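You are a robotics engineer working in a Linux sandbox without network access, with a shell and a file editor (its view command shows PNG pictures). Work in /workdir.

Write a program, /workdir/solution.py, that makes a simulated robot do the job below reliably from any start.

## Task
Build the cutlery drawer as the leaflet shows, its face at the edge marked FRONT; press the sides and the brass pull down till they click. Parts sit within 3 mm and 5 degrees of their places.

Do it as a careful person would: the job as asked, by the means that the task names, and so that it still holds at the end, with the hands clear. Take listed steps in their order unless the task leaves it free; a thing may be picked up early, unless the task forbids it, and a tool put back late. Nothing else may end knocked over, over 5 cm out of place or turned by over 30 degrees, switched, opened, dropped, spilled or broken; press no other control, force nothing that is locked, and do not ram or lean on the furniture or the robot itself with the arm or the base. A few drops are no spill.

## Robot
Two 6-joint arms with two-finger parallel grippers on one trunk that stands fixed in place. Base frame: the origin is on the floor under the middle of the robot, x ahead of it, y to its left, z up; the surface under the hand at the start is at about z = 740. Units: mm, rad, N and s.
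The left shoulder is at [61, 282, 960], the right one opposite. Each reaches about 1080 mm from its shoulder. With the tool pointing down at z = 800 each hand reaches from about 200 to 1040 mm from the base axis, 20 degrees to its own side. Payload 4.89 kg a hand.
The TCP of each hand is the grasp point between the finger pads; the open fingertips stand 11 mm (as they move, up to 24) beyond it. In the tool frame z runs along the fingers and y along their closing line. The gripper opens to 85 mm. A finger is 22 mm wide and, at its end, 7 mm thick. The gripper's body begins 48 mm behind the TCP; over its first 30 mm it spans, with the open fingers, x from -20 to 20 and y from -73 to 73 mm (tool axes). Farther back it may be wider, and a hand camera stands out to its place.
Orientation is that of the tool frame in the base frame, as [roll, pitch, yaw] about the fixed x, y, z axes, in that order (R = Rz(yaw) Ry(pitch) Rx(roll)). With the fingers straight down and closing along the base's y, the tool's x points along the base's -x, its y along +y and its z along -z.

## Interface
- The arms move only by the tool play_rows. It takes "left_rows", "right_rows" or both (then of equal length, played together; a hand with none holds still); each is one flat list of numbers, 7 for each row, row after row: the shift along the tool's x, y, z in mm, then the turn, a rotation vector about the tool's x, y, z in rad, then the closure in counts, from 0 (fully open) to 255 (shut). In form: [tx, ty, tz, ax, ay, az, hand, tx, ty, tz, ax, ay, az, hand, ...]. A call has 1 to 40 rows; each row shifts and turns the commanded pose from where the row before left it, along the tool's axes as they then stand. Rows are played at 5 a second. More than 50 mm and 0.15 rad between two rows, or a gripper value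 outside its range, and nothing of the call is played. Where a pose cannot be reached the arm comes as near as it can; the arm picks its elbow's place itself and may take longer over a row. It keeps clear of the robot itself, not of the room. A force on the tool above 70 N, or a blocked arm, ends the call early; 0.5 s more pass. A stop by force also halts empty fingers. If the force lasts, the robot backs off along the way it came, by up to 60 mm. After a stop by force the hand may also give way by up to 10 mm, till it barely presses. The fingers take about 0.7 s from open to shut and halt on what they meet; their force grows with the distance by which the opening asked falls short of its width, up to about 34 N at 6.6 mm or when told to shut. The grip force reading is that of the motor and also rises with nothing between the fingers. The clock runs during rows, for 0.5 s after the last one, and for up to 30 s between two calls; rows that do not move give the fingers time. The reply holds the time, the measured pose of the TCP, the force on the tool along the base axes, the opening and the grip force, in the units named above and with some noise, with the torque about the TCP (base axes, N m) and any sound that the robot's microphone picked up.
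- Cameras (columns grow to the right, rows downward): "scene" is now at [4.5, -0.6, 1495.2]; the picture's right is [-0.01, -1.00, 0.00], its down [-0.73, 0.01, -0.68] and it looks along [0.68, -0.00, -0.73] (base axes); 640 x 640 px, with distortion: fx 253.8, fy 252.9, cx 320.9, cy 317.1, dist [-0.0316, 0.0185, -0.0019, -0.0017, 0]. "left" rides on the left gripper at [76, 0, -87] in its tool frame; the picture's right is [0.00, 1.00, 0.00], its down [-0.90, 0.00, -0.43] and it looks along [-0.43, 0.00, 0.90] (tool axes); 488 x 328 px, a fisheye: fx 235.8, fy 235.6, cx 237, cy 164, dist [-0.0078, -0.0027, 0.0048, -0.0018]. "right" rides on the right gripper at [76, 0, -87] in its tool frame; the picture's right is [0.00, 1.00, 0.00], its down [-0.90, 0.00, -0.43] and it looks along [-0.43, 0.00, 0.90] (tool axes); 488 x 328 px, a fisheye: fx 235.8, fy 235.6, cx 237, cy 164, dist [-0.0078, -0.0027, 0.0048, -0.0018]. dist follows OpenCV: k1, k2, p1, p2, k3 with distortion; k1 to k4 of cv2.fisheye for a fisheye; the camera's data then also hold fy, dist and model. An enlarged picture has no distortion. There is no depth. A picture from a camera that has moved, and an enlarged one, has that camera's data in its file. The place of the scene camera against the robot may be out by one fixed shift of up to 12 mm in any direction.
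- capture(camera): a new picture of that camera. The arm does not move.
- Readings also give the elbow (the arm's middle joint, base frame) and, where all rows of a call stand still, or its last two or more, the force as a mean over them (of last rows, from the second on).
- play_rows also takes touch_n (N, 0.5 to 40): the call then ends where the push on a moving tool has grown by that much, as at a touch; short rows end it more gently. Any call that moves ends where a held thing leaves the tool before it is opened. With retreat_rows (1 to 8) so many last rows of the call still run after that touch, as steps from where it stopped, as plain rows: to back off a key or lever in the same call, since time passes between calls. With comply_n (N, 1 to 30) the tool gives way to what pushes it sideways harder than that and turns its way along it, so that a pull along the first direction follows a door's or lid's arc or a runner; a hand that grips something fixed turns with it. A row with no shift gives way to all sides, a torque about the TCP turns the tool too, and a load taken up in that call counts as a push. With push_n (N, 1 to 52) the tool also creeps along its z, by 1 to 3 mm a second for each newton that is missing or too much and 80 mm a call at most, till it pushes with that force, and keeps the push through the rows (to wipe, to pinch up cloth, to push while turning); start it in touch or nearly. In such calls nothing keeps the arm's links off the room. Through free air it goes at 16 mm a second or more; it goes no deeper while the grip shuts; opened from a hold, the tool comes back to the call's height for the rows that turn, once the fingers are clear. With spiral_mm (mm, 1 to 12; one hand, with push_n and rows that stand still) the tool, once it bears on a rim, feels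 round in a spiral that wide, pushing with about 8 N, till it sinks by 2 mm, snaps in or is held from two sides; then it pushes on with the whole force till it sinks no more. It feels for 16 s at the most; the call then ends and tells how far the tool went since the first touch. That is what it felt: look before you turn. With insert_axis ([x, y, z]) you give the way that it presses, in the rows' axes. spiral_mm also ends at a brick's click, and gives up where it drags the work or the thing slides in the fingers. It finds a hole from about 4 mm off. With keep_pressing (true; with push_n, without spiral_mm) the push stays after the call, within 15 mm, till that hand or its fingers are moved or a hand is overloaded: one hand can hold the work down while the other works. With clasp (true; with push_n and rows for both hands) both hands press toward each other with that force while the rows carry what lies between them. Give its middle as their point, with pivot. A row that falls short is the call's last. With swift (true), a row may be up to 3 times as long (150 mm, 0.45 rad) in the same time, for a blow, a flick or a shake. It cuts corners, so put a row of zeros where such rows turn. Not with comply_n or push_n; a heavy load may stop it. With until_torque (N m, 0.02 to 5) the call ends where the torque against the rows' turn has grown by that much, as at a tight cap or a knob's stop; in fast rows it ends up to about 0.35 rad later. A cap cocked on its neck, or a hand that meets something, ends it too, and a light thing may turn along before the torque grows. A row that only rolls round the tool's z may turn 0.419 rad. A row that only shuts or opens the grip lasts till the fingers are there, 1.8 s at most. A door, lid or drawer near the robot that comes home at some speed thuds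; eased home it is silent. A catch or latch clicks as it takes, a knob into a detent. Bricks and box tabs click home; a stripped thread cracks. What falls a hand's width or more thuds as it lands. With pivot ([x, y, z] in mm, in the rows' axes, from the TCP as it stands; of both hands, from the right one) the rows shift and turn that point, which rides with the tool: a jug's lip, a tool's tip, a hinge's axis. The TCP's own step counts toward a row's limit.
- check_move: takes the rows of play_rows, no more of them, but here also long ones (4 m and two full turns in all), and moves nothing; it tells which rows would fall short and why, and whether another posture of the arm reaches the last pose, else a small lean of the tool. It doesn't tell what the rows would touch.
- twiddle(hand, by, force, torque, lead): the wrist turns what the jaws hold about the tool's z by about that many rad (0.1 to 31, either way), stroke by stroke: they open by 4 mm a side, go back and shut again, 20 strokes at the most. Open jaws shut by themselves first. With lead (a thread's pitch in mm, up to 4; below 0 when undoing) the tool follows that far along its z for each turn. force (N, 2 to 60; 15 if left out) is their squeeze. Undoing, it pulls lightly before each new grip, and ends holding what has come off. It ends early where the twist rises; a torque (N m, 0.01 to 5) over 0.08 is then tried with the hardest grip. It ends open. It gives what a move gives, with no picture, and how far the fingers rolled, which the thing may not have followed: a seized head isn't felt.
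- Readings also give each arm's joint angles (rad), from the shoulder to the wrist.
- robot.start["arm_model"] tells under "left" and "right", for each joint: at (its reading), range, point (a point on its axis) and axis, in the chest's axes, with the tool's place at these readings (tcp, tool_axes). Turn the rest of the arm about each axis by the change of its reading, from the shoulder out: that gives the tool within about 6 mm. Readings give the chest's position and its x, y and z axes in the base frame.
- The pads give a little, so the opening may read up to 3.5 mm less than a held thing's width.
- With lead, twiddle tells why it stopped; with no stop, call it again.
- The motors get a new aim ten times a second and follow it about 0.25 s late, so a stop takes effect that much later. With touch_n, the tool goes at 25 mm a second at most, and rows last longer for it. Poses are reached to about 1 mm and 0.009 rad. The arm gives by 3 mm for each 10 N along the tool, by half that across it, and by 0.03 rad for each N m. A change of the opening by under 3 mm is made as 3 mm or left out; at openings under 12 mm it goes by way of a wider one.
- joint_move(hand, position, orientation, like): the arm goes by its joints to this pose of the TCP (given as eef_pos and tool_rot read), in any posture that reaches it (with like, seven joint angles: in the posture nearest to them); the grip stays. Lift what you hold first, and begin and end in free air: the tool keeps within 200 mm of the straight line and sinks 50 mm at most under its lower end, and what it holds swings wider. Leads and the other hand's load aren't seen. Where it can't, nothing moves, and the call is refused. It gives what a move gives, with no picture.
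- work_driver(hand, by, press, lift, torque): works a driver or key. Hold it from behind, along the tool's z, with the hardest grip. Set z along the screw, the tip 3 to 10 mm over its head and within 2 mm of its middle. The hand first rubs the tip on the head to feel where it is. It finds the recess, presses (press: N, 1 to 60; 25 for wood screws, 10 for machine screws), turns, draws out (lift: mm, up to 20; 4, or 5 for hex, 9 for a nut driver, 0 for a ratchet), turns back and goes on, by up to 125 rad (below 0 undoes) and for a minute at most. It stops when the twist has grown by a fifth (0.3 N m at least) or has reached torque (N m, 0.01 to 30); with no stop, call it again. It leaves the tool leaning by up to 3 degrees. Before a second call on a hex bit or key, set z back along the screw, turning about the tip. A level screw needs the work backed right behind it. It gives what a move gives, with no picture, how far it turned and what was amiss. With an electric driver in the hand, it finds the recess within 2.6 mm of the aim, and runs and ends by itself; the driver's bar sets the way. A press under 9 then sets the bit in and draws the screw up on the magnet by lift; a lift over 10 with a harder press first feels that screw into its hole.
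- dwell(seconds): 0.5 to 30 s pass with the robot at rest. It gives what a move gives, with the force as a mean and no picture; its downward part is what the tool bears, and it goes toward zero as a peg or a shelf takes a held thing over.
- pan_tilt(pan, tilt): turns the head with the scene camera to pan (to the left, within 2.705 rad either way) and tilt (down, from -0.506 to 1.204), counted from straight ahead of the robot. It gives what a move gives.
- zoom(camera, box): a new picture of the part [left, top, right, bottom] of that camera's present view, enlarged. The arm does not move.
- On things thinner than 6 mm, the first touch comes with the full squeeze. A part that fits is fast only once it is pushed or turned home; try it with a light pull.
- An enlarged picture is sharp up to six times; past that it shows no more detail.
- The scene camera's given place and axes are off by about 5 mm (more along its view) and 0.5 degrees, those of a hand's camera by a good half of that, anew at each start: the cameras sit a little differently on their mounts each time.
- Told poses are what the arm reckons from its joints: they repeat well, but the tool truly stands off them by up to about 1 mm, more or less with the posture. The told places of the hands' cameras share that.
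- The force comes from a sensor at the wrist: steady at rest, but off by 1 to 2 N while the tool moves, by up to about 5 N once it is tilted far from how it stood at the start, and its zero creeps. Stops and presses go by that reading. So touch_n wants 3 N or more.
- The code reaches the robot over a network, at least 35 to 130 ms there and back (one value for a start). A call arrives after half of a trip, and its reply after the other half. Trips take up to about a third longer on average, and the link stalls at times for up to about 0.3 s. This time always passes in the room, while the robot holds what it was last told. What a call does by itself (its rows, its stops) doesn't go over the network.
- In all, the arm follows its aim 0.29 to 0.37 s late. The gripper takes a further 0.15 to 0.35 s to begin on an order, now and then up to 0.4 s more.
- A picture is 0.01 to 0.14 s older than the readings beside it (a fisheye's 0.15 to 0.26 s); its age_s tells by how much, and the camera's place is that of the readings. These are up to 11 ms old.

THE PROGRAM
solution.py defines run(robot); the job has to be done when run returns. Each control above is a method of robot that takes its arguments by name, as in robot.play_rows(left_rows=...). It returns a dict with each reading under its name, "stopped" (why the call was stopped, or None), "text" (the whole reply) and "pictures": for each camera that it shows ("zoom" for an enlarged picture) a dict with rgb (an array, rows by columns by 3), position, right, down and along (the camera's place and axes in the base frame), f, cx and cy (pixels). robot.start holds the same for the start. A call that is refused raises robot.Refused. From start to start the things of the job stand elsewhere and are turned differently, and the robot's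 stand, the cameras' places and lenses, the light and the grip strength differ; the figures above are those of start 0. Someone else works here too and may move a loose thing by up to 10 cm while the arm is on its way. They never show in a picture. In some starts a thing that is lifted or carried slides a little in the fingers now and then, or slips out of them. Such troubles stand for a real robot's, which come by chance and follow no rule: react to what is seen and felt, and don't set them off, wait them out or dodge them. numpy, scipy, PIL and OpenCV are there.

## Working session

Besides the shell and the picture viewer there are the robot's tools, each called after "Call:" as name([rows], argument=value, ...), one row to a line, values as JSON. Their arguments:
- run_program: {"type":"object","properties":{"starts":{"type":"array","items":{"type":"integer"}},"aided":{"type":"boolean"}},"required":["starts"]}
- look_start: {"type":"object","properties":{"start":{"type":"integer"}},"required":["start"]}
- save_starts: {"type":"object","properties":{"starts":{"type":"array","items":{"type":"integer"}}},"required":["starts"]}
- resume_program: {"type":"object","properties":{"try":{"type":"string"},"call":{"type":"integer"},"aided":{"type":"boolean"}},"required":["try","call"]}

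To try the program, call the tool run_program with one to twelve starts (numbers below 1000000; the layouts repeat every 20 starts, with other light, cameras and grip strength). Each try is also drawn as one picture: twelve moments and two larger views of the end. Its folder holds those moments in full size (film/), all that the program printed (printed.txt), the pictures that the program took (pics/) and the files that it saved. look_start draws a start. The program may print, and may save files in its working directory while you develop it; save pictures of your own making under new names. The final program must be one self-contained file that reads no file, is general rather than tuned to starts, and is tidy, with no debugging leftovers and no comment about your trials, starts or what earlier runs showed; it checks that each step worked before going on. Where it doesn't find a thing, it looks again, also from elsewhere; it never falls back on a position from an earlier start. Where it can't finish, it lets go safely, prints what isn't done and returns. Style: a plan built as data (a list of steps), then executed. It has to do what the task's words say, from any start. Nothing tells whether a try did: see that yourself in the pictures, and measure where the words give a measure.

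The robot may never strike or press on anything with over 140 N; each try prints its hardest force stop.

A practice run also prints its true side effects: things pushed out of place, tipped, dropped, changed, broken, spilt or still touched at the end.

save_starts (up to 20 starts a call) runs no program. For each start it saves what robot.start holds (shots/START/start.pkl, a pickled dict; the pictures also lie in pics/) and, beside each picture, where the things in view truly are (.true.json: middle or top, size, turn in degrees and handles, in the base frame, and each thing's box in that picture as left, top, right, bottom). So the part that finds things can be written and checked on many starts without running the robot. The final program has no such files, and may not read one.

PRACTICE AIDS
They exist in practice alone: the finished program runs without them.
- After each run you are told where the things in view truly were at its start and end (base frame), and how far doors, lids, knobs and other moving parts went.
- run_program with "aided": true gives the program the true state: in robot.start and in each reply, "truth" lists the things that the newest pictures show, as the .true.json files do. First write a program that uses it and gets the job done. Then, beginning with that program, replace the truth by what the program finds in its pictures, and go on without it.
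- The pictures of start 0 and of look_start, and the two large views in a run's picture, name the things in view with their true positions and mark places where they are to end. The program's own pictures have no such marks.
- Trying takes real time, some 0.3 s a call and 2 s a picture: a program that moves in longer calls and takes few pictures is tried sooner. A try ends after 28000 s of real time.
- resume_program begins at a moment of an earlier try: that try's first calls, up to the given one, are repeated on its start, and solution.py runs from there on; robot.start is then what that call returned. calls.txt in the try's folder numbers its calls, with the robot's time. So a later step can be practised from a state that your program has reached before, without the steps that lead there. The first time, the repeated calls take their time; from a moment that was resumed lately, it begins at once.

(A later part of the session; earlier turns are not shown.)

```bash
cd /workdir && cat src/80_survey.py
```

```text
# ---------------------------------------------------------------------------------------------
# Finding things
# ---------------------------------------------------------------------------------------------

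SURE, LIKELY, DOUBTFUL = 0.72, 0.6, 0.48
FLOATING = (12.0, 12.0, 12.0, 0.01, 0.01, 0.06)
CLOSE = (4.0, 4.0, 2.0, 0.03, 0.03, 0.04)
STANDING = (6.0, 6.0, 0.05, 0.002, 0.002, 0.06)
SLIDING = (5.0, 5.0, 0.3, 0.001, 0.001, 0.03)
POSTURE_ERROR = (0.7, 0.7, 0.6, 0.0005, 0.0005, 0.001)
SEARCH_ORDER = ("inner front", "back", "face", "till", "right side", "left side", "cross divider",
                "long divider", "short divider", "pull")


def usual_rests(name):
    """How the part stands on the table or in a rack."""
    half = SHAPES[name].half
    return [shift(z=TABLE + floor + half[2]) for floor in (0, RACK_FLOOR)[:1 + (half[1] < 10)]]


def odd_rests(name, floors):
    """How the thing may lie or lean, rolled about its length or with one end raised, at these
    heights above the table."""
    shape = SHAPES[name]
    rolls = np.arange(4 if len(shape.symmetries) > 2 else 8) * np.pi / 4
    slopes = [slope for slope in np.minimum((12, 30) / shape.half[0], 0.72) if slope > 0.19]
    slopes += [-slope for slope in slopes if len(shape.symmetries) < 4]
    turns = [spin(X, roll) for roll in rolls]
    turns += [spin(Y, np.arcsin(slope)) @ turn for slope in slopes for turn in turns[::2]]
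    return [shift(z=TABLE + floor - shape.boxes.at(turn).lowest()) @ turn
            for turn in turns for floor in floors]


def rivals(world, part):
    """The names of the parts, not yet found, that this one may be taken for."""
    return [other.name for other in world.parts
            if other.pose is None and other.name == LOOKALIKES.get(part.name)]


def search(world, part, pictures, rests, spread, region):
    """The best finding of the part in a region of the table, or None."""
    known = world.solids(without=[part]).grown(1.5)
    poses = candidates(pictures, part.shape, rests, spread, known, region, 6)
    return identify(part.name, poses, pictures, spread, known, rivals(world, part))


def search_upright(world, part, pictures, region):
    return search(world, part, pictures, usual_rests(part.name), RESTING, region)


def search_fallen(world, part, pictures, region, floors=(4,)):
    return search(world, part, pictures, odd_rests(part.name, floors), LEANING, region)


def tiles(cell):
    """Enlarged pictures of the whole table."""
    (front, right), (_, left) = cell.world.table
    return [cell.from_afar(np.array([front + 270, y, TABLE]), 280)
            for y in np.linspace(right + 190, left - 190, 5)]


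def sweep(cell):
    """Pictures from the hands, of one piece of the table after the other."""
    for x, y in ((780, 350), (780, -350), (1000, -380), (1000, 380), (560, 400), (560, 0),
                 (560, -400), (950, 0), (850, -600), (850, 600)):
        place = np.array([x, y, TABLE])
        picture = cell.view(cell.nearest(place)[0], place, 330)
        if picture:
            yield picture


def ink(picture, pose, known):
    """The shares of print and of hidden spots on the strip where the word FRONT would be."""
    points = carry(pose, np.mgrid[-70:70:1.0, -105:-65:1.0, 6:7].transpose(1, 2, 3, 0)[:, :, 0])
    pixels = picture.project(points)
    hidden = (known + picture.arms.grown(4)).hide(picture.eye, points.reshape(-1, 3))
    seen = picture.shows(pixels) & ~hidden.reshape(points.shape[:2])
    light = picture.sample(picture.smooth.mean(2), pixels)
    ground = cv2.morphologyEx(light, cv2.MORPH_CLOSE, np.ones((11, 11), np.uint8))
    return np.mean(seen & (light < 0.87 * ground)), np.mean(~seen)


def turn_to_front(world, pictures):
    """Turn the bottom's frame so that the printed edge is its front; returns whether the print
    itself was seen."""
    known = world.solids(without=[world.bottom]).grown(5)
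    poses = [world.bottom.pose, world.bottom.pose @ HALF_TURN["z"]]
    shares = np.array([np.mean([ink(picture, pose, known) for picture in pictures], 0)
                       for pose in poses])
    world.bottom.pose = poses[np.argmax(shares @ (1, 0.01))]
    return shares[:, 0].max() > 0.015


def lying(pose):
    """The bottom's pose, laid flat on the table."""
    return shift(*pose[:2, 3], TABLE + SHAPES["bottom"].half[2]) @ spin(Z, heading(pose))


def fit_hand_mounts(pictures, pose):
    """Fit the bottom, from this pose on, and the mounts of the hands' cameras to the pictures."""
    shape, estimate = SHAPES["bottom"], Estimate(pose, (15, 15, 0.3, 0.001, 0.001, 0.05))
    mounts = list(dict.fromkeys(picture.mount for picture in pictures))
    for mount in mounts:
        mount.adjust(-mount.change)
    sightings = [Sighting(picture, shape, estimate, Boxes()) for picture in pictures]
    fit(sightings, [estimate], (30, 15, 8))
    fit(sightings, [estimate, *mounts], (8, 4, 2))
    for sighting in sightings:
        sighting.estimate = Estimate(estimate.pose, POSTURE_ERROR)
    fit(sightings, [*(sighting.estimate for sighting in sightings), *mounts], (4, 2, 1))
    return judge(pictures, shape, estimate.pose, Boxes())


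def calibrate(cell, far_pictures):
    """Find the bottom, and on it how the cameras sit on their mounts.  Returns the pictures."""
    world, bottom, scene = cell.world, cell.world.bottom, cell.mounts["scene"]
    seen = search(world, bottom, far_pictures, usual_rests("bottom"), FLOATING, world.table)
    if not seen or seen.score < 0.3:
        raise Setback("the drawer's bottom isn't to be seen")
    bottom.pose = lying(seen.pose)
    views = [cell.view(arm, bottom.pose[:3, 3], distance, arm.sign * turn) for arm in cell.arms
             for distance, turn in ((330, -0.3), (280, -1.4), (250, 0.9))]
    pictures = [picture for picture in views if picture]
    crosswise = bottom.pose, bottom.pose @ spin(Z, np.pi / 2)
    finding = fit_hand_mounts(
        pictures, max(crosswise, key=lambda pose: fit_hand_mounts(pictures, pose).evidence))
    if finding.score < 0.3:
        raise Setback("the hands' cameras don't show the drawer's bottom where it seemed to be")
    bottom.pose = finding.pose
    scene.adjust(np.r_[(bottom.pose - seen.pose)[:3, 3] @ cell.overview.told[:3, :3], 0, 0, 0])
    fit([Sighting(picture, bottom.shape, Estimate(bottom.pose, RESTING), Boxes())
         for picture in far_pictures], [scene], (8, 4, 2, 1))
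    return pictures


def find_leaflet(world, picture):
    """The leaflet leans away from the robot; find where its white foot meets the table."""
    half = world.leaflet.shape.half
    rest = shift(z=TABLE + 6) @ spin(X, -0.62) @ shift(z=half[2])
    rim = np.array([(x, 0, -1) for x in np.linspace(-1, 1, 12)]
                   + [(x, 0, z) for x in (-1, 1) for z in np.linspace(-0.9, -0.5, 4)])
    turns = np.array([spin(Z, yaw - np.pi / 2) @ rest for yaw in np.linspace(-0.3, 0.3, 13)])
    (front, right), (rear, left) = world.table
    places = np.mgrid[front + 200:rear:10, right + 250:left - 250:15, 0:1].reshape(3, -1).T
    rates = np.zeros((len(turns), len(places)))
    for (colour, margin), (row, turn) in itertools.product((("white", -8), ("table", 12)),
                                                           enumerate(turns)):
        pixels = picture.project(places[:, None] + carry(turn, rim * (half + margin)))
        rates[row] += picture.sample(np.uint8(picture.colours[colour]), pixels).mean(1)
    row, column = np.unravel_index(rates.argmax(), rates.shape)
    pose = shift(*places[column]) @ turns[row]
    finding = refine([picture], world.leaflet.shape, pose, RESTING, Boxes(), (12, 6))
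    world.leaflet.pose = finding.pose


def sunk(world, part, pictures, above):
    """The finding of the part somewhere straight under a pose, or None."""
    known = world.solids(without=[part])
    poses = (raised(squared(above), -drop) for drop in range(0, 200, 5))
    poses = itertools.takewhile(
        lambda pose: clearance(part.shape.boxes.at(pose), known.grown(-3)) > -3, poses)
    poses = sorted(poses, key=lambda pose: -judge(pictures, part.shape, pose, known).score)
    return identify(part.name, poses[:3], pictures, LEANING, known, rivals(world, part))


def improved(world, part, pictures, finding, gain):
    """A part may be fitted along some of its edges only; vary its pose while that gains enough."""
    known = world.solids(without=[part]).grown(1.5)
    while finding and 0.35 < finding.score < 0.88 - gain:
        poses = variations(pictures, part.shape, finding.pose, known)
        other = identify(part.name, poses, pictures, LEANING, known, rivals(world, part))
        if not other or other.score < finding.score + gain or other.merit < finding.merit:
            break
        finding = other
    return finding


def search_around(world, part, pictures, near, before):
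    """The best finding of a part that stands, or has fallen, near a pose; or None.  The three
    newest pictures are searched, also without what is known; the finding before is weighed anew."""
    shape, known = part.shape, world.solids(without=[part]).grown(1.5)
    region, drawer = world.around(near[:3, 3], 260), world.drawer().boxes.at(world.bottom.pose)
    by_drawer = len(world.built) > 1 and shape.hull.at(near).gap(drawer, 150) < 150
    rests = odd_rests(part.name, (4, 22, 57, 80) if by_drawer else (4, 22))
    others = world.edges(without=[part]), world.solids(without=[part, world.leaflet])
    remainders = [picture.without(*others, world.leaflet.boxes()) for picture in pictures]
    poses = [before.pose] if before else []
    for views in (pictures, remainders):
        guesses = candidates(views[-3:], shape, rests, LEANING, known, region, 20)
        poses += list(agreed(views, shape, guesses, known, 5))
    findings = [sunk(world, part, pictures, near), search_upright(world, part, pictures, region),
                identify(part.name, poses, pictures, LEANING, known, rivals(world, part))]
    log('   found', [f and (round(f.score, 2), round(f.merit)) for f in findings])
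    return improved(world, part, pictures, likeliest(findings), 0.03)


def look_for(cell, part, near):
    """Look for a part near a pose, from more and more sides and each time at the best finding
    so far; returns whether it was found."""
    place, pictures, finding = np.r_[near[:2, 3], TABLE + 20], [], None
    for choice, turn, least in ((0, 0.0, SURE), (0, 1.3, LIKELY), (1, 0.0, LIKELY),
                                (0, -1.3, DOUBTFUL)):
        arm = cell.nearest(place)[choice]
        picture = cell.view(arm, place, 300, turn)
        if picture:
            close_by = surroundings(place, part.shape.half[0] + 90)
            pictures += [picture, cell.zoom(arm.side, picture, close_by),
                         cell.from_afar(place, 260)]
            finding = search_around(cell.world, part, pictures, near, finding)
            if finding and finding.score > 0.4:
                in_view = np.linalg.norm(finding.pose[:3, 3] - place) < 100
                if cell.world.accept(part, finding, least if in_view else SURE):
                    return True
                place = finding.pose[:3, 3]
    return False


def find_parts(cell, pictures):
    """Find the missing parts, the plainest first.  What is unsure is looked at from close by."""
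    world, more = cell.world, sweep(cell)

    def missing():
        return [part for name in SEARCH_ORDER for part in world.parts
                if part.name == name and part.pose is None]

    for count in (2, 4, 4):
        pictures = pictures + list(itertools.islice(more, count if missing() else 0))
        for part in missing():
            world.accept(part, search_upright(world, part, pictures, world.table), SURE)
        for part in missing():
            finding = search_upright(world, part, pictures, world.table)
            if not world.accept(part, finding, SURE):
                finding = likeliest([finding, search_fallen(world, part, pictures, world.table)])
                if finding and not world.accept(part, finding, SURE) and finding.score > 0.4:
                    look_for(cell, part, finding.pose)


def rack_goes_on(slot, pictures, known):
    """Whether the pictures show the long edges of a rack at this slot."""
    along = slot.axes[0][:, 0]
    points = slot.centres[0] + RACK_HEIGHT / 2 * Z + np.outer(np.linspace(-50, 50, 12), along)
    edges = Edges(points, np.tile(along, (12, 1)), np.tile(20 * Z, (12, 2, 1)), np.zeros(12, bool))
    clarities = [picture.match(seen, 10)[2] for picture in pictures
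                 for seen in [picture.visible(edges, known)] if len(seen.points)]
    return len(clarities) > 0 and np.concatenate(clarities).mean() > 0.6


def map_racks(world, pictures):
    """Note the racks under the parts, with their empty slots."""
    known = world.solids().grown(12)
    for slot in (rack_slot(part.shape, part.pose) for part in world.loose):
        if not len(slot) or slot.gap(world.bottom.boxes()) < -5:
            continue
        world.racks += slot
        for step in (-20 * slot.axes[0][:, 1], 20 * slot.axes[0][:, 1]):
            beyond = (slot.at(shift(*(count * step))) for count in range(1, 6))
            world.racks += joined(itertools.takewhile(
                lambda empty: rack_goes_on(empty, pictures, known), beyond))


def map_table(world, pictures):
    """Note how far the table's top reaches."""
    xs, ys = np.arange(300.0, 1400.0, 10.0), np.arange(-950.0, 951.0, 10.0)
    spots = np.stack(np.meshgrid(xs, ys, [TABLE], indexing="ij"), -1)[:, :, 0]
    bare = np.zeros(spots.shape[:2], np.uint8)
    for picture in pictures:
        pixels = picture.project(spots)
        bare |= picture.shows(pixels) & picture.sample(np.uint8(picture.colours["table"]), pixels)
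    bare = cv2.morphologyEx(bare, cv2.MORPH_OPEN, np.ones((4, 4), np.uint8))
    labels = cv2.connectedComponents(bare)[1]
    top = (labels > 0) & (np.bincount(labels.ravel())[labels] > 400)
    rows, columns = xs[top.sum(1) > 15], ys[top.sum(0) > 12]
    if min(len(rows), len(columns)) < 40:
        raise Setback("the table isn't to be seen")
    world.table = np.array([[rows[0] + 22, columns[0]], [rows[-1], columns[-1]]])


def survey(cell):
    """Find everything on the table."""
    world = cell.world
    for arm in cell.arms:
        cell.rest(arm)
    whole = cell.from_afar(np.array([750.0, 0.0, TABLE]), 760)
    map_table(world, [whole])
    far_pictures = tiles(cell)
    near_pictures = calibrate(cell, far_pictures)
    map_table(world, [whole])
    find_leaflet(world, whole)
    find_parts(cell, far_pictures + near_pictures[::3])
    turn_to_front(world, near_pictures)
    map_racks(world, far_pictures)


def find(cell, part):
    """Find a part that isn't where it was: first near there, then anywhere."""
    if part.last_pose is None or not look_for(cell, part, part.last_pose):
        for arm in cell.arms:
            cell.rest(arm)
        find_parts(cell, tiles(cell))
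    if part.pose is None:
        raise Setback(f"the {part.name} isn't to be seen")


def find_lost(cell):
    for part in cell.world.parts:
        if part.pose is None and part.last_pose is not None:
            find(cell, part)


def confirm(world, part, pictures, least, earlier=()):
    """Measure a loose part from close by, and make sure that it is what and where it was: that
    it scores the least that is asked in the newest pictures."""
    twins = [other for other in world.loose if other.name == LOOKALIKES.get(part.name)]
    known, before = world.solids(without=[part]).grown(1.5), part.pose
    names = [twin.name for twin in twins]
    starts = (before, CLOSE), (world.settled(part.shape, squared(before)), STANDING)
    finding, square = (identify(part.name, [pose], [*earlier, *pictures], spread, known, names)
                       for pose, spread in starts)
    if square and (not finding or square.score > finding.score - 0.05):
        finding = square
    if finding and not earlier:
        finding = improved(world, part, pictures, finding, max(0.14, SURE - finding.score))
    log('   scores', finding and (round(finding.score, 2), round(judge(pictures, part.shape, finding.pose, known).score, 2)))
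    if not finding or judge(pictures, part.shape, finding.pose, known).score < least:
        for unsure in [part] + ([] if finding else twins):
            unsure.lose()
        raise Setback(f"the {part.name} isn't where it was")
    part.pose = nearest_alike(part.shape, world.settled(part.shape, finding.pose), before)
    if apart(part.shape, part.pose, before) > 12:
        raise Setback(f"the {part.name} stands otherwise than it seemed")


def measure_drawer(world, pictures, mounts=()):
    """Fit the drawer, as far as it is built, and the given mounts to the pictures; search them
    if the drawer has moved.  Returns its sightings."""
    shape, before = world.drawer(), lying(world.bottom.pose)
    known = world.solids(without=world.built).grown(3)
    finding = refine(pictures, shape, before, SLIDING, known, (5.0, 2.5, 1.2, 0.8), mounts)
    if finding.score < SURE:
        poses = candidates(pictures, shape, usual_rests("bottom"), RESTING, known,
                           world.around(before[:3, 3], 330), 4)
        poses = [lying(nearest_alike(shape, pose, before)) for pose in poses]
        poses += [before @ shift(*way) for way in 12 * np.array([X, -X, Y, -Y])]
        finding = max([finding] + [refine(pictures, shape, pose, SLIDING, known) for pose in poses],
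                      key=lambda found: found.score)
    log('   drawer %.2f' % finding.score)
    close_by = judge(pictures[:1], shape, finding.pose, known)
    world.drawer_doubted = max(finding.score, close_by.score) < 0.4
    if world.drawer_doubted:
        raise Setback("the drawer isn't where it was")
    world.set_drawer(lying(finding.pose))
    estimate = Estimate(world.bottom.pose, SLIDING)
    return [Sighting(picture, shape, estimate, known) for picture in pictures]


def look_at_drawer(cell):
    """Measure the drawer from above, or from afar if no hand gets there; returns the pictures."""
    place = cell.world.bottom.pose[:3, 3]
    views = (cell.view(arm, place, 290) for arm in cell.nearest(place))
    pictures = [next(filter(None, views), None) or cell.from_afar(place, 300)]
    measure_drawer(cell.world, pictures)
    return pictures


@dataclass
class Refit:
    """A way to fit a part anew: how far the fit may stray, the changes to start it from, round
    by round, and the rating that makes a wider one needless."""
    spread: tuple
    rounds: list
    enough: float = SURE

    def apply(self, part, pictures, known, pivot):
        """How well the pictures bear out the best fit, and its sightings."""
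        best = part.pose
        for changes in self.rounds:
            fits = []
            for change in changes:
                estimate = Estimate(pivot @ change @ inverse(pivot) @ best, self.spread, pivot)
                sightings = [Sighting(picture, part.shape, estimate, known) for picture in pictures]
                fit(sightings, [estimate])
                score = judge(pictures, part.shape, estimate.pose, known).score
                fits.append((score - apart(part.shape, estimate.pose, part.pose) / 800, sightings))
            rating, sightings = max(fits, key=lambda fitted: fitted[0])
            best = sightings[0].estimate.pose
        return rating, sightings


def measure_part(world, part, pictures, pivot, refits, drawer):
    """Fit the part about the pivot, more and more widely while it fits badly, and then together
    with the drawer's sightings and the cameras' mounts.  A wider fit counts only if it is better
    on the whole and hardly worse in any picture.  Returns how well the part fits."""
    known, rating, shares = world.solids(without=[part]).grown(0.5), -np.inf, 0.0
    for refit in refits:
        new_rating, new_sightings = refit.apply(part, pictures, known, pivot)
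        new_shares = np.array([judge([picture], part.shape, new_sightings[0].estimate.pose,
                                     known).score for picture in pictures])
        if new_rating > rating + 0.08 and np.all(new_shares > shares - 0.18):
            rating, sightings, shares = new_rating, new_sightings, new_shares
        if rating > refit.enough:
            break
    unknowns = [estimate for sighting in sightings + drawer
                for estimate in (sighting.estimate, sighting.picture.mount)]
    fit(sightings + drawer, list(dict.fromkeys(unknowns)))
    part.pose = sightings[0].estimate.pose
    if drawer:
        world.set_drawer(level(drawer[0].estimate.pose))
    return rating
```

```bash
cd /workdir && cat src/85_skills.py src/90_plan.py src/95_run.py
```

```text
# ---------------------------------------------------------------------------------------------
# What the hands do
# ---------------------------------------------------------------------------------------------

def slid(sinks, tilts):
    """The fit of a load that may have sunk and turned between the pads."""
    return Refit((1.5, 0.7, 4.0, 0.0005, 0.05, 0.0005),
                 [[shift(z=-sink) @ spin(Y, tilt) for sink in sinks for tilt in tilts],
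                  [shift(along) for along in (0, -2.5, 2.5)]])


STILL_HELD = Refit((0.4, 0.05, 0.6, 0.0005, 0.002, 0.0005), [[shift()]], DOUBTFUL)
SLID = slid((0, 6), (0, -0.07, 0.07, -0.18, 0.18))
SLID_FAR = slid((-6, 0, 6, 12, 18), (0, -0.1, 0.1, -0.26, 0.26))
SEATED = Refit((1.5, 1.5, 4.0, 0.03, 0.03, 0.01),
               [[shift(z=rise) for rise in (0, 5, 11)] + [shift(y=off) for off in (-9, -4, 4, 9)]])
NUDGES = ((0, 0), (0, 0), (0, 1.5), (0, -1.5), (2, 0), (-2, 0))
SHAKES = ((0, 0, -1), (1.2, 0, -1.5), (0, 1.2, -1.5), (-1.2, 0, -2), (0, -1.2, -2), (0, 0, -3),
          (0, 0, -4.5))
SHOWING_ROOM = ((0, 0), (40, 0), (0, 40), (40, 80), (100, 80), (170, 80))
LOOK_DISTANCE = 110.0
GIVE = 0.26
FIRM, GENTLE = 50.0, 12.0


def stand_off(cell, tool, opening):
    """The tool's pose, backed off till the fingers, open or shut, are clear of everything."""
    obstacles, fingers = cell.world.obstacles(), gripper_boxes(opening) + gripper_boxes(0)
    poses = [tool @ shift(z=-back) for back in np.arange(15.0, 120.0, 3.0)]
    return next((pose for pose in poses if fingers.at(pose).gap(obstacles) > 6), poses[-1])


def close_on(arm, part, grasp):
    """Slide the open fingers over the part and shut them on it."""
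    start = arm.aim
    met = arm.touch(part.pose @ grasp.tool, 8)
    if not met:
        arm.set_opening(0)
    if met or abs(arm.opening - grasp.width) > 3.5:
        arm.set_opening(grasp.opening)
        arm.move(start, step=15.0)
        raise Setback(f"the {arm.side} hand got no hold of the {part.name}")
    error = difference(arm.pose, part.pose @ grasp.tool) * (1, 0, 1, 0, 1, 0)
    arm.load, arm.grasp = part, grasp
    arm.hold = inverse(grasp.tool @ make_pose(error[:3], error[3:]))


def take(cell, arm, part, grasp):
    """Look at the part from some way off and from close by, then take hold of it."""
    arm.set_opening(grasp.opening)
    cell.travel(arm, within_reach(arm, part.pose @ grasp.tool @ shift(z=-LOOK_DISTANCE)))
    pictures, least = cell.close_ups(arm, part), 0.3 if holder(cell.arms, part) else 0.42
    confirm(cell.world, part, pictures, least)
    cell.travel(arm, stand_off(cell, part.pose @ grasp.tool, grasp.opening))
    confirm(cell.world, part, cell.close_ups(arm, part), least, earlier=pictures)
    arm.move(stand_off(cell, part.pose @ grasp.tool, grasp.opening))
    close_on(arm, part, grasp)


def let_go(cell, arm):
    """Open the fingers and draw them off the part."""
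    arm.load = None
    arm.set_opening(arm.grasp.opening)
    arm.move(stand_off(cell, arm.aim, arm.grasp.opening), step=15.0)


def lift(cell, arm):
    """Raise the load straight up till it is free."""
    part, start = arm.load, arm.aim
    height = free_height(part.boxes(), cell.world.obstacles(without=[part]), 6.0) + 10
    if arm.touch(raised(start, height), 15):
        arm.touch(start, 15)
        let_go(cell, arm)
        raise Setback(f"the {part.name} is stuck")


def pick(cell, transfer, part):
    """Pick the part up, unless the arm holds it already."""
    if transfer.arm.load is not part:
        cell.engage(transfer.arm)
        take(cell, transfer.arm, part, transfer.grasp)
        lift(cell, transfer.arm)


def show_load(cell, arm):
    """If the scene camera sees a thin load edge on, turn it; returns whether it was turned."""
    place, obstacles = arm.load.pose[:3, 3], cell.world.obstacles(without=[arm.load])
    sight = unit(cell.overview.eye - place)
    if arm.grasp.width > 20 or abs(arm.aim[:3, 1] @ sight) > 0.4:
        return False
    for (inward, rise), turn in itertools.product(SHOWING_ROOM, (0.5, -0.5, 0.8, -0.8, 1.2, -1.2)):
        nearer = place + inward * toward_base(arm, place) + rise * Z
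        pose = shift(*nearer) @ spin(Z, turn) @ shift(*-place) @ arm.aim
        posture = arm.posture(pose)
        if (abs(pose[:3, 1] @ sight) > 0.5 and clearance(arm.moving().at(pose), obstacles) > 12
                and posture.easy and abs(posture.turn - arm.posture(arm.aim).turn) < 2):
            cell.travel(arm, pose)
            return True
    return False


def measure_load(cell, arm, with_drawer=False, edge_on=False):
    """Measure how the load sits between the pads, along which it may have slid."""
    world, part, tool = cell.world, arm.load, arm.pose
    pictures = cell.close_ups(arm, part, [part, *world.built] if with_drawer else [part])
    drawer = measure_drawer(world, pictures, [pictures[-1].mount]) if with_drawer else []
    pivot = tool @ shift(z=6) @ spin(Y, np.arctan2(tool[2, 0], tool[2, 2]))
    refits = [STILL_HELD, SLID, SLID_FAR] if edge_on else [SLID, SLID_FAR]
    measure_part(world, part, pictures, pivot, refits, drawer)
    arm.hold = inverse(tool) @ part.pose


def set_down(cell, arm, goal):
    """Carry the load to a place on the table and leave it there."""
    part = arm.load
    cell.travel(arm, raised(goal, TRAVEL_MARGIN + 5) @ inverse(arm.hold))
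    show_load(cell, arm)
    measure_load(cell, arm)
    cell.travel(arm, raised(goal, 8) @ inverse(arm.hold))
    arm.touch(raised(goal, -6) @ inverse(arm.hold), 4)
    part.pose = goal
    let_go(cell, arm)


def hand_over(cell, part, giver, meeting, taker):
    """Pass the part from one hand to the other."""
    pick(cell, giver, part)
    cell.travel(giver.arm, meeting @ inverse(giver.arm.hold))
    measure_load(cell, giver.arm)
    expected = part.pose
    try:
        take(cell, taker.arm, part, taker.grasp)
    finally:
        part.pose = expected if part.pose is None else part.pose
        giver.arm.hold = inverse(giver.arm.pose) @ part.pose
    let_go(cell, giver.arm)
    cell.travel(giver.arm, giver.arm.aim @ shift(z=-50))
    cell.rest(giver.arm)


def line_up(cell, arm, tool_at, height):
    """Bring the load to this height over its seat, and correct its place by sight."""
    world, part = cell.world, arm.load
    cell.travel(arm, tool_at(height + 20))
    edge_on = show_load(cell, arm)
    measure_load(cell, arm, with_drawer=True)
    if edge_on:
        cell.travel(arm, tool_at(height + 20))
    for _ in range(4):
        arm.move(tool_at(height))
        expected = inverse(world.bottom.pose) @ part.pose
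        measure_load(cell, arm, with_drawer=True, edge_on=edge_on)
        if apart(part.shape, inverse(world.bottom.pose) @ part.pose, expected) < 1.5:
            break
    arm.move(tool_at(height))


def pass_rim(arm, tool_at, rim):
    """Ease the load past a rim, shaking it a little; returns whether it hangs free again."""
    arm.play([arm.aim] * 3)
    free = arm.force[2]
    log('   reach', (difference(arm.pose, arm.aim) * K6).round(1))
    if arm.touch(tool_at(rim + 1.5), 8):
        return False
    poses = [tool_at(rim + z, x, y) for x, y, z in SHAKES for _ in range(2)]
    stopped = arm.play(poses + poses[-1:] * 2, touch_n=20)
    log('   rim', rim, 'force', arm.force - (0, 0, free), arm.link.readings[arm.side + "_moment"], stopped)
    return not stopped and arm.force[2] - free < 1.4


def insert(cell, arm, step, seat):
    """Hold the load over its seat, line it up by sight and lower it in.  If it catches on a rim,
    try again, later also a little aside."""
    world, part, top = cell.world, arm.load, step.rims[0]

    def tool_at(height, x=0.0, y=0.0):
        over = shift(x, y - step.lead * np.clip(height / top, 0, 1), height)
        return world.bottom.pose @ over @ seat @ shift(*nudge) @ inverse(arm.hold)

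    cell.engage(arm)
    for nudge in NUDGES:
        line_up(cell, arm, tool_at, top + 5)
        if all(pass_rim(arm, tool_at, rim) for rim in step.rims):
            if step.rub:
                arm.touch(tool_at(1), 5)
                arm.play([tool_at(1, step.rub * x) for x in (0, 0.5, 1, 1, 0, -1, -1, -1, 0, 0)])
            arm.touch(tool_at(-3), 20 if part.shape.catches else 10)
        short = (inverse(world.bottom.pose) @ part.pose)[2, 3] - seat[2, 3]
        log('   short %.1f' % short, nudge)
        if cell.clicked or short < min(top / 2, 6.5):
            return let_go(cell, arm)
        arm.move(raised(arm.aim, top + 20 - short), step=14.0)
    world.drawer_doubted = True
    raise Setback(f"the {part.name} doesn't go in")


def fingertip_on(cell, places):
    """Set shut fingertips on the first of the places; returns their arm and its force reading
    from before the touch."""
    plan = plan_fingertip(cell.arms, places, cell.world.obstacles())
    if plan is None:
        raise Setback("no hand reaches the place to press on")
    arm, pose = plan
    cell.engage(arm)
    arm.set_opening(0)
    if arm.opening > 3.5:
        arm.set_opening(arm.opening + 18)
        raise Setback(f"something is still between the fingers of the {arm.side} hand")
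    cell.travel(arm, raised(pose, 15))
    free = arm.force
    if not arm.touch(raised(pose, -12), 5):
        arm.move(raised(pose, 15))
        raise Setback("there was nothing to press on")
    return arm, free


def press(cell, part, place, force):
    """Press on a place on the part's top, harder and harder up to the force or till it clicks.
    The push is aimed into the bottom, so as not to lever the drawer.  Returns the tool's pose."""
    bottom, point = cell.world.bottom.pose, carry(part.pose, (*place, part.shape.half[2]))
    foot = carry(bottom, np.clip(carry(inverse(bottom), point), -123, 123) * (1, 1, 0))
    arm, free = fingertip_on(cell, [point])
    start, latched = arm.aim, cell.link.latched
    excess = gripper_boxes(0).at(start).gap(part.boxes())
    log('   excess at touch %.1f' % excess)
    if excess > 3.2:
        part.pose = raised(part.pose, excess)
        raise Setback(f"the {part.name} stands higher than it seemed")
    for _ in range(12):
        push = arm.force - free
        wanted = min(push[2] + 20, force + 7) * unit(point - foot)
        log('   pressing', arm.pose[:3, 3] - start[:3, 3], arm.aim[:3, 3] - start[:3, 3], push, 'wanted', wanted)
        if (push[2] > force or cell.link.latched != latched
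                or arm.play([shift(*(GIVE * (push - wanted))) @ arm.aim] * 3)):
            break
    pressed = arm.pose
    log('   pressed', arm.pose[:3, 3] - start[:3, 3], arm.force - free, 'excess %.1f' % gripper_boxes(0).at(pressed).gap(part.boxes()))
    arm.move(start, raised(start, 15), step=15.0)
    return pressed


def click_home(cell, parts):
    """Press on the first of the parts, and on all of them if a catch has popped open, till all
    catches hold; returns whether they do."""
    parts = [part for part in parts if part.shape.catches]
    suspects = parts if cell.link.popped else parts[:1]
    for part, place in ((part, place) for part in suspects for place in part.shape.catches):
        if cell.link.latched < len(parts):
            press(cell, part, place, FIRM)
    return cell.link.latched >= len(parts)


def drag(cell, part, place, way, force):
    """Draw a part over the table with the fingertips, which press on a place on its top."""
    arm, _ = fingertip_on(cell, [place, place + way])
    poses = arm.way(arm.aim, shift(*way) @ arm.aim, max(5.0, np.linalg.norm(way) / 36))
    arm.play([arm.aim] * 3 + poses, push_n=force)
    part.pose = shift(*way) @ part.pose
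    arm.move(raised(arm.aim, 30), step=15.0)


def inspect(cell, part, seat):
    """Look at a part in its seat; returns its shift and turn from there."""
    world, place = cell.world, part.pose[:3, 3]
    arm = min(cell.arms, key=lambda arm: np.linalg.norm(arm.aim[:3, 3] - place))
    if np.linalg.norm(arm.aim[:3, 3] - place) < 150:
        cell.travel(arm, within_reach(arm, arm.aim @ shift(z=-60)))
    else:
        cell.view(arm, place, 220)
    pictures = cell.close_ups(arm, part, [part, *world.built])
    drawer = measure_drawer(world, pictures, [pictures[-1].mount])
    part.pose = world.bottom.pose @ seat
    score = measure_part(world, part, pictures, part.pose, [SEATED], drawer)
    if score < 0.35 and not cell.clicked:
        part.lose()
        raise Setback(f"the {part.name} isn't in its seat")
    log('   off', (difference(part.pose, world.bottom.pose @ seat) * K6).round(1))
    return difference(part.pose, world.bottom.pose @ seat)


def get_clear(cell):
    """Raise the hands that are low."""
    world = cell.world
    for arm in cell.arms:
        arm.aim = arm.pose
        boxes = arm.moving().at(arm.aim)
        if boxes.lowest() < TABLE + 110:
            height = free_height(boxes, world.obstacles(without=[arm.load]), 8.0)
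            arm.touch(raised(arm.aim, height + (0 if arm.load else 15)), 15)
        if not arm.load and arm.aim[2, 3] < TABLE + 140:
            cell.travel(arm, within_reach(arm, raised(arm.aim, TABLE + 150 - arm.aim[2, 3])))


# ---------------------------------------------------------------------------------------------
# The leaflet's steps
# ---------------------------------------------------------------------------------------------

@dataclass(eq=False)
class Step:
    """A part and its seat.  The rims are the heights over the seat at which the part enters
    holes or grooves.  It starts down in front of its seat by the lead, to keep it off its
    neighbours.  Just over its seat it moves to and fro by the rub, to drop into a notch."""
    part: str
    seat: np.ndarray
    rims: tuple
    lead: float = 0.0
    rub: float = 0.0


ACROSS = np.pi / 2
ASSEMBLY = [
    Step("left side", seat("left side", -123, 0, yaw=ACROSS), (9,)),
    Step("right side", seat("right side", 123, 0, yaw=ACROSS), (9,)),
    Step("inner front", seat("inner front", 0, -123), (68,)),
    Step("back", seat("back", 0, 123), (68,)),
    Step("cross divider", seat("cross divider", 0, 58), (68,)),
    *(Step("long divider", seat("long divider", x, -32.5, yaw=ACROSS), (68, 45))
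      for x in LONG_SLOTS),
    *(Step("short divider", seat("short divider", x, 90.5, yaw=ACROSS), (68, 45))
      for x in SHORT_SLOTS),
    Step("face", seat("face", 0, -145.2, foot=3), (77, 20), lead=2.5),
    Step("pull", seat("pull", 0, -153.4, foot=82), (16,), rub=3.5),
    Step("till", seat("till", 0, 88, foot=57), (23,), lead=1.5),
]


# ---------------------------------------------------------------------------------------------
# Carrying out the plan
# ---------------------------------------------------------------------------------------------

ATTEMPTS = 12
TOLERANCE = 2.0


def park(cell, part, onward=None, site=None):
    """Set the part down clear of the drawer and of its way to a new site; returns whether there
    was a way to."""
    bottom = cell.world.bottom
    site = bottom.pose if site is None else site
    keep_clear = (swept(bottom.shape.boxes, bottom.pose, site).grown(-30)
                  + finished_drawer(ASSEMBLY).at(site))
    transfer = plan_parking(cell.arms, cell.world, part, keep_clear, onward)
    if transfer:
        pick(cell, transfer, part)
        set_down(cell, transfer.arm, transfer.goal)
    return transfer is not None


def pass_on(cell, part, goal):
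    """Get the part from one hand into the other; returns whether there was a way to."""
    handover = plan_handover(cell.arms, cell.world, part, goal)
    if handover:
        hand_over(cell, part, *handover)
    return handover is not None


def draw_out(cell, part):
    """Draw the part to where it is easier to take; returns whether there was a way to."""
    way = None if holder(cell.arms, part) else plan_drag(cell.arms, cell.world, part)
    if way is not None:
        drag(cell, part, top_of(part), way, 8)
        part.lose()
        get_clear(cell)
        find(cell, part)
    return way is not None


def prepare(cell):
    """Clear a site that the arms reach well, bring the bottom there and read its print."""
    world, bottom = cell.world, cell.world.bottom
    if world.drawer_doubted:
        look_at_drawer(cell)
    find_lost(cell)
    site = plan_site(cell.arms, world, ASSEMBLY)
    log('site', site[:2, 3] - bottom.pose[:2, 3])
    hindrances = in_the_way(world, site, ASSEMBLY) + [arm.load for arm in cell.arms if arm.load]
    for part in reversed(dict.fromkeys(hindrances)):
        if not park(cell, part, site=site):
            draw_out(cell, part)
            raise Setback(f"the {part.name} is in the way")
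    way = site[:3, 3] - bottom.pose[:3, 3]
    if np.linalg.norm(way) > 10:
        drag(cell, bottom, top_of(bottom) + 60 * unit(way), way, 20)
    pictures = look_at_drawer(cell)
    if not turn_to_front(world, pictures):
        raise Setback("the word FRONT isn't to be seen")
    room, planned_room = (room_to_build(world, pose, ASSEMBLY) for pose in (bottom.pose, site))
    if apart(bottom.shape, bottom.pose, site) > 35 or room < min(3, planned_room - 3):
        raise Setback("the bottom isn't at its site")


def fetch(cell, part, step):
    """Get the part into a hand that can seat it; returns the transfer that is left to do."""
    world = cell.world
    for _ in range(4):
        goal = world.bottom.pose @ step.seat
        transfer = plan_transfer(cell.arms, world, part, goal)
        if transfer:
            pick(cell, transfer, part)
            return transfer
        if not (park(cell, part, onward=goal) or pass_on(cell, part, goal)
                or draw_out(cell, part) or park(cell, part)):
            break
    if not holder(cell.arms, part):
        for doubted in [other for other in world.loose if other.boxes().gap(part.boxes()) < 25]:
            doubted.lose()
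    raise Setback(f"no hand can take the {part.name} to its seat")


def secure(cell, part, step):
    """Press the part home and make sure that it is; returns whether it is."""
    world = cell.world
    seat = inverse(world.bottom.pose) @ nearest_alike(
        part.shape, world.bottom.pose @ step.seat, part.pose)
    fast = click_home(cell, [part, *world.built])
    off = inspect(cell, part, seat)
    if part.shape.catches:
        return fast
    if np.hypot(*off[:2]) > TOLERANCE or np.abs(off[3:]).max() > 0.06:
        return False
    if abs(off[2]) < TOLERANCE:
        return True
    part.pose = upright(part.shape, part.pose)
    fingers = gripper_boxes(0).at(press(cell, part, (0, 0), GENTLE))
    return fingers.gap(part.shape.boxes.at(world.bottom.pose @ seat)) < TOLERANCE


def nearly_seated(cell, part, step):
    goal = cell.world.bottom.pose @ step.seat
    off = np.abs(difference(nearest_alike(part.shape, part.pose, goal), goal))
    limits = 4, 4, min(12, step.rims[-1] - 2), 0.1, 0.1, 0.05
    return not holder(cell.arms, part) and np.all(off < limits)


def build_in(cell, step):
    """Take a part to its seat, unless it is there, and see it home."""
    world, part = cell.world, cell.world.next_part(step.part)
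    if world.drawer_doubted:
        look_at_drawer(cell)
    if cell.clicked:
        part.pose = world.bottom.pose @ step.seat
    if not holder(cell.arms, part):
        find_lost(cell)
    if part.pose is None:
        find(cell, part)
    if not (nearly_seated(cell, part, step) and secure(cell, part, step)):
        transfer = fetch(cell, part, step)
        log('transfer', transfer.arm.side, transfer.cost)
        insert(cell, transfer.arm, step, inverse(world.bottom.pose) @ transfer.goal)
        if not secure(cell, part, step):
            raise Setback(f"the {part.name} doesn't go home")
    part.seat = step.seat
    world.set_drawer(world.bottom.pose)


def check_catches(cell):
    if not click_home(cell, cell.world.built):
        raise Setback("not all catches were heard to click")


def finish(cell):
    """Set down what is still held, and take the hands away."""
    for arm in cell.arms:
        if arm.load and not park(cell, arm.load):
            raise Setback(f"there is no place to leave the {arm.load.name}")
    get_clear(cell)
    for arm in cell.arms:
        cell.rest(arm)


def start_afresh(cell, step=None):
    """Set down what is held, take the hands away, and doubt the drawer and the step's part."""
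    cell.world.drawer_doubted = True
    part = step and cell.world.next_part(step.part)
    finish(cell)
    if part and part.pose is not None:
        part.lose()


def persist(cell, action, *arguments):
    """Carry out an action, and after a setback try it again; afresh, if that setback has come
    before.  Returns the last setback if all attempts fail, else None."""
    troubles = []
    for _ in range(ATTEMPTS):
        try:
            if troubles:
                get_clear(cell)
                if troubles.count(troubles[-1]) % 2 == 0:
                    start_afresh(cell, *arguments)
            action(cell, *arguments)
            return None
        except Setback as setback:
            log('SETBACK', setback)
            troubles.append(str(setback))
    return troubles[-1]


PLAN = [("finding the parts", survey), ("laying out the bottom", prepare),
        *((f"building in the {step.part}", build_in, step) for step in ASSEMBLY),
        ("making sure of the catches", check_catches)]


def run(robot):
    cell = Cell(robot, [step.part for step in ASSEMBLY])
    for index, (_, action, *arguments) in enumerate(PLAN):
        trouble = persist(cell, action, *arguments)
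        if trouble:
            print(f"Given up: {trouble}. Not done: {', '.join(name for name, *_ in PLAN[index:])}.")
            break
    trouble = persist(cell, finish)
    if trouble:
        print(f"The hands aren't clear: {trouble}.")
```

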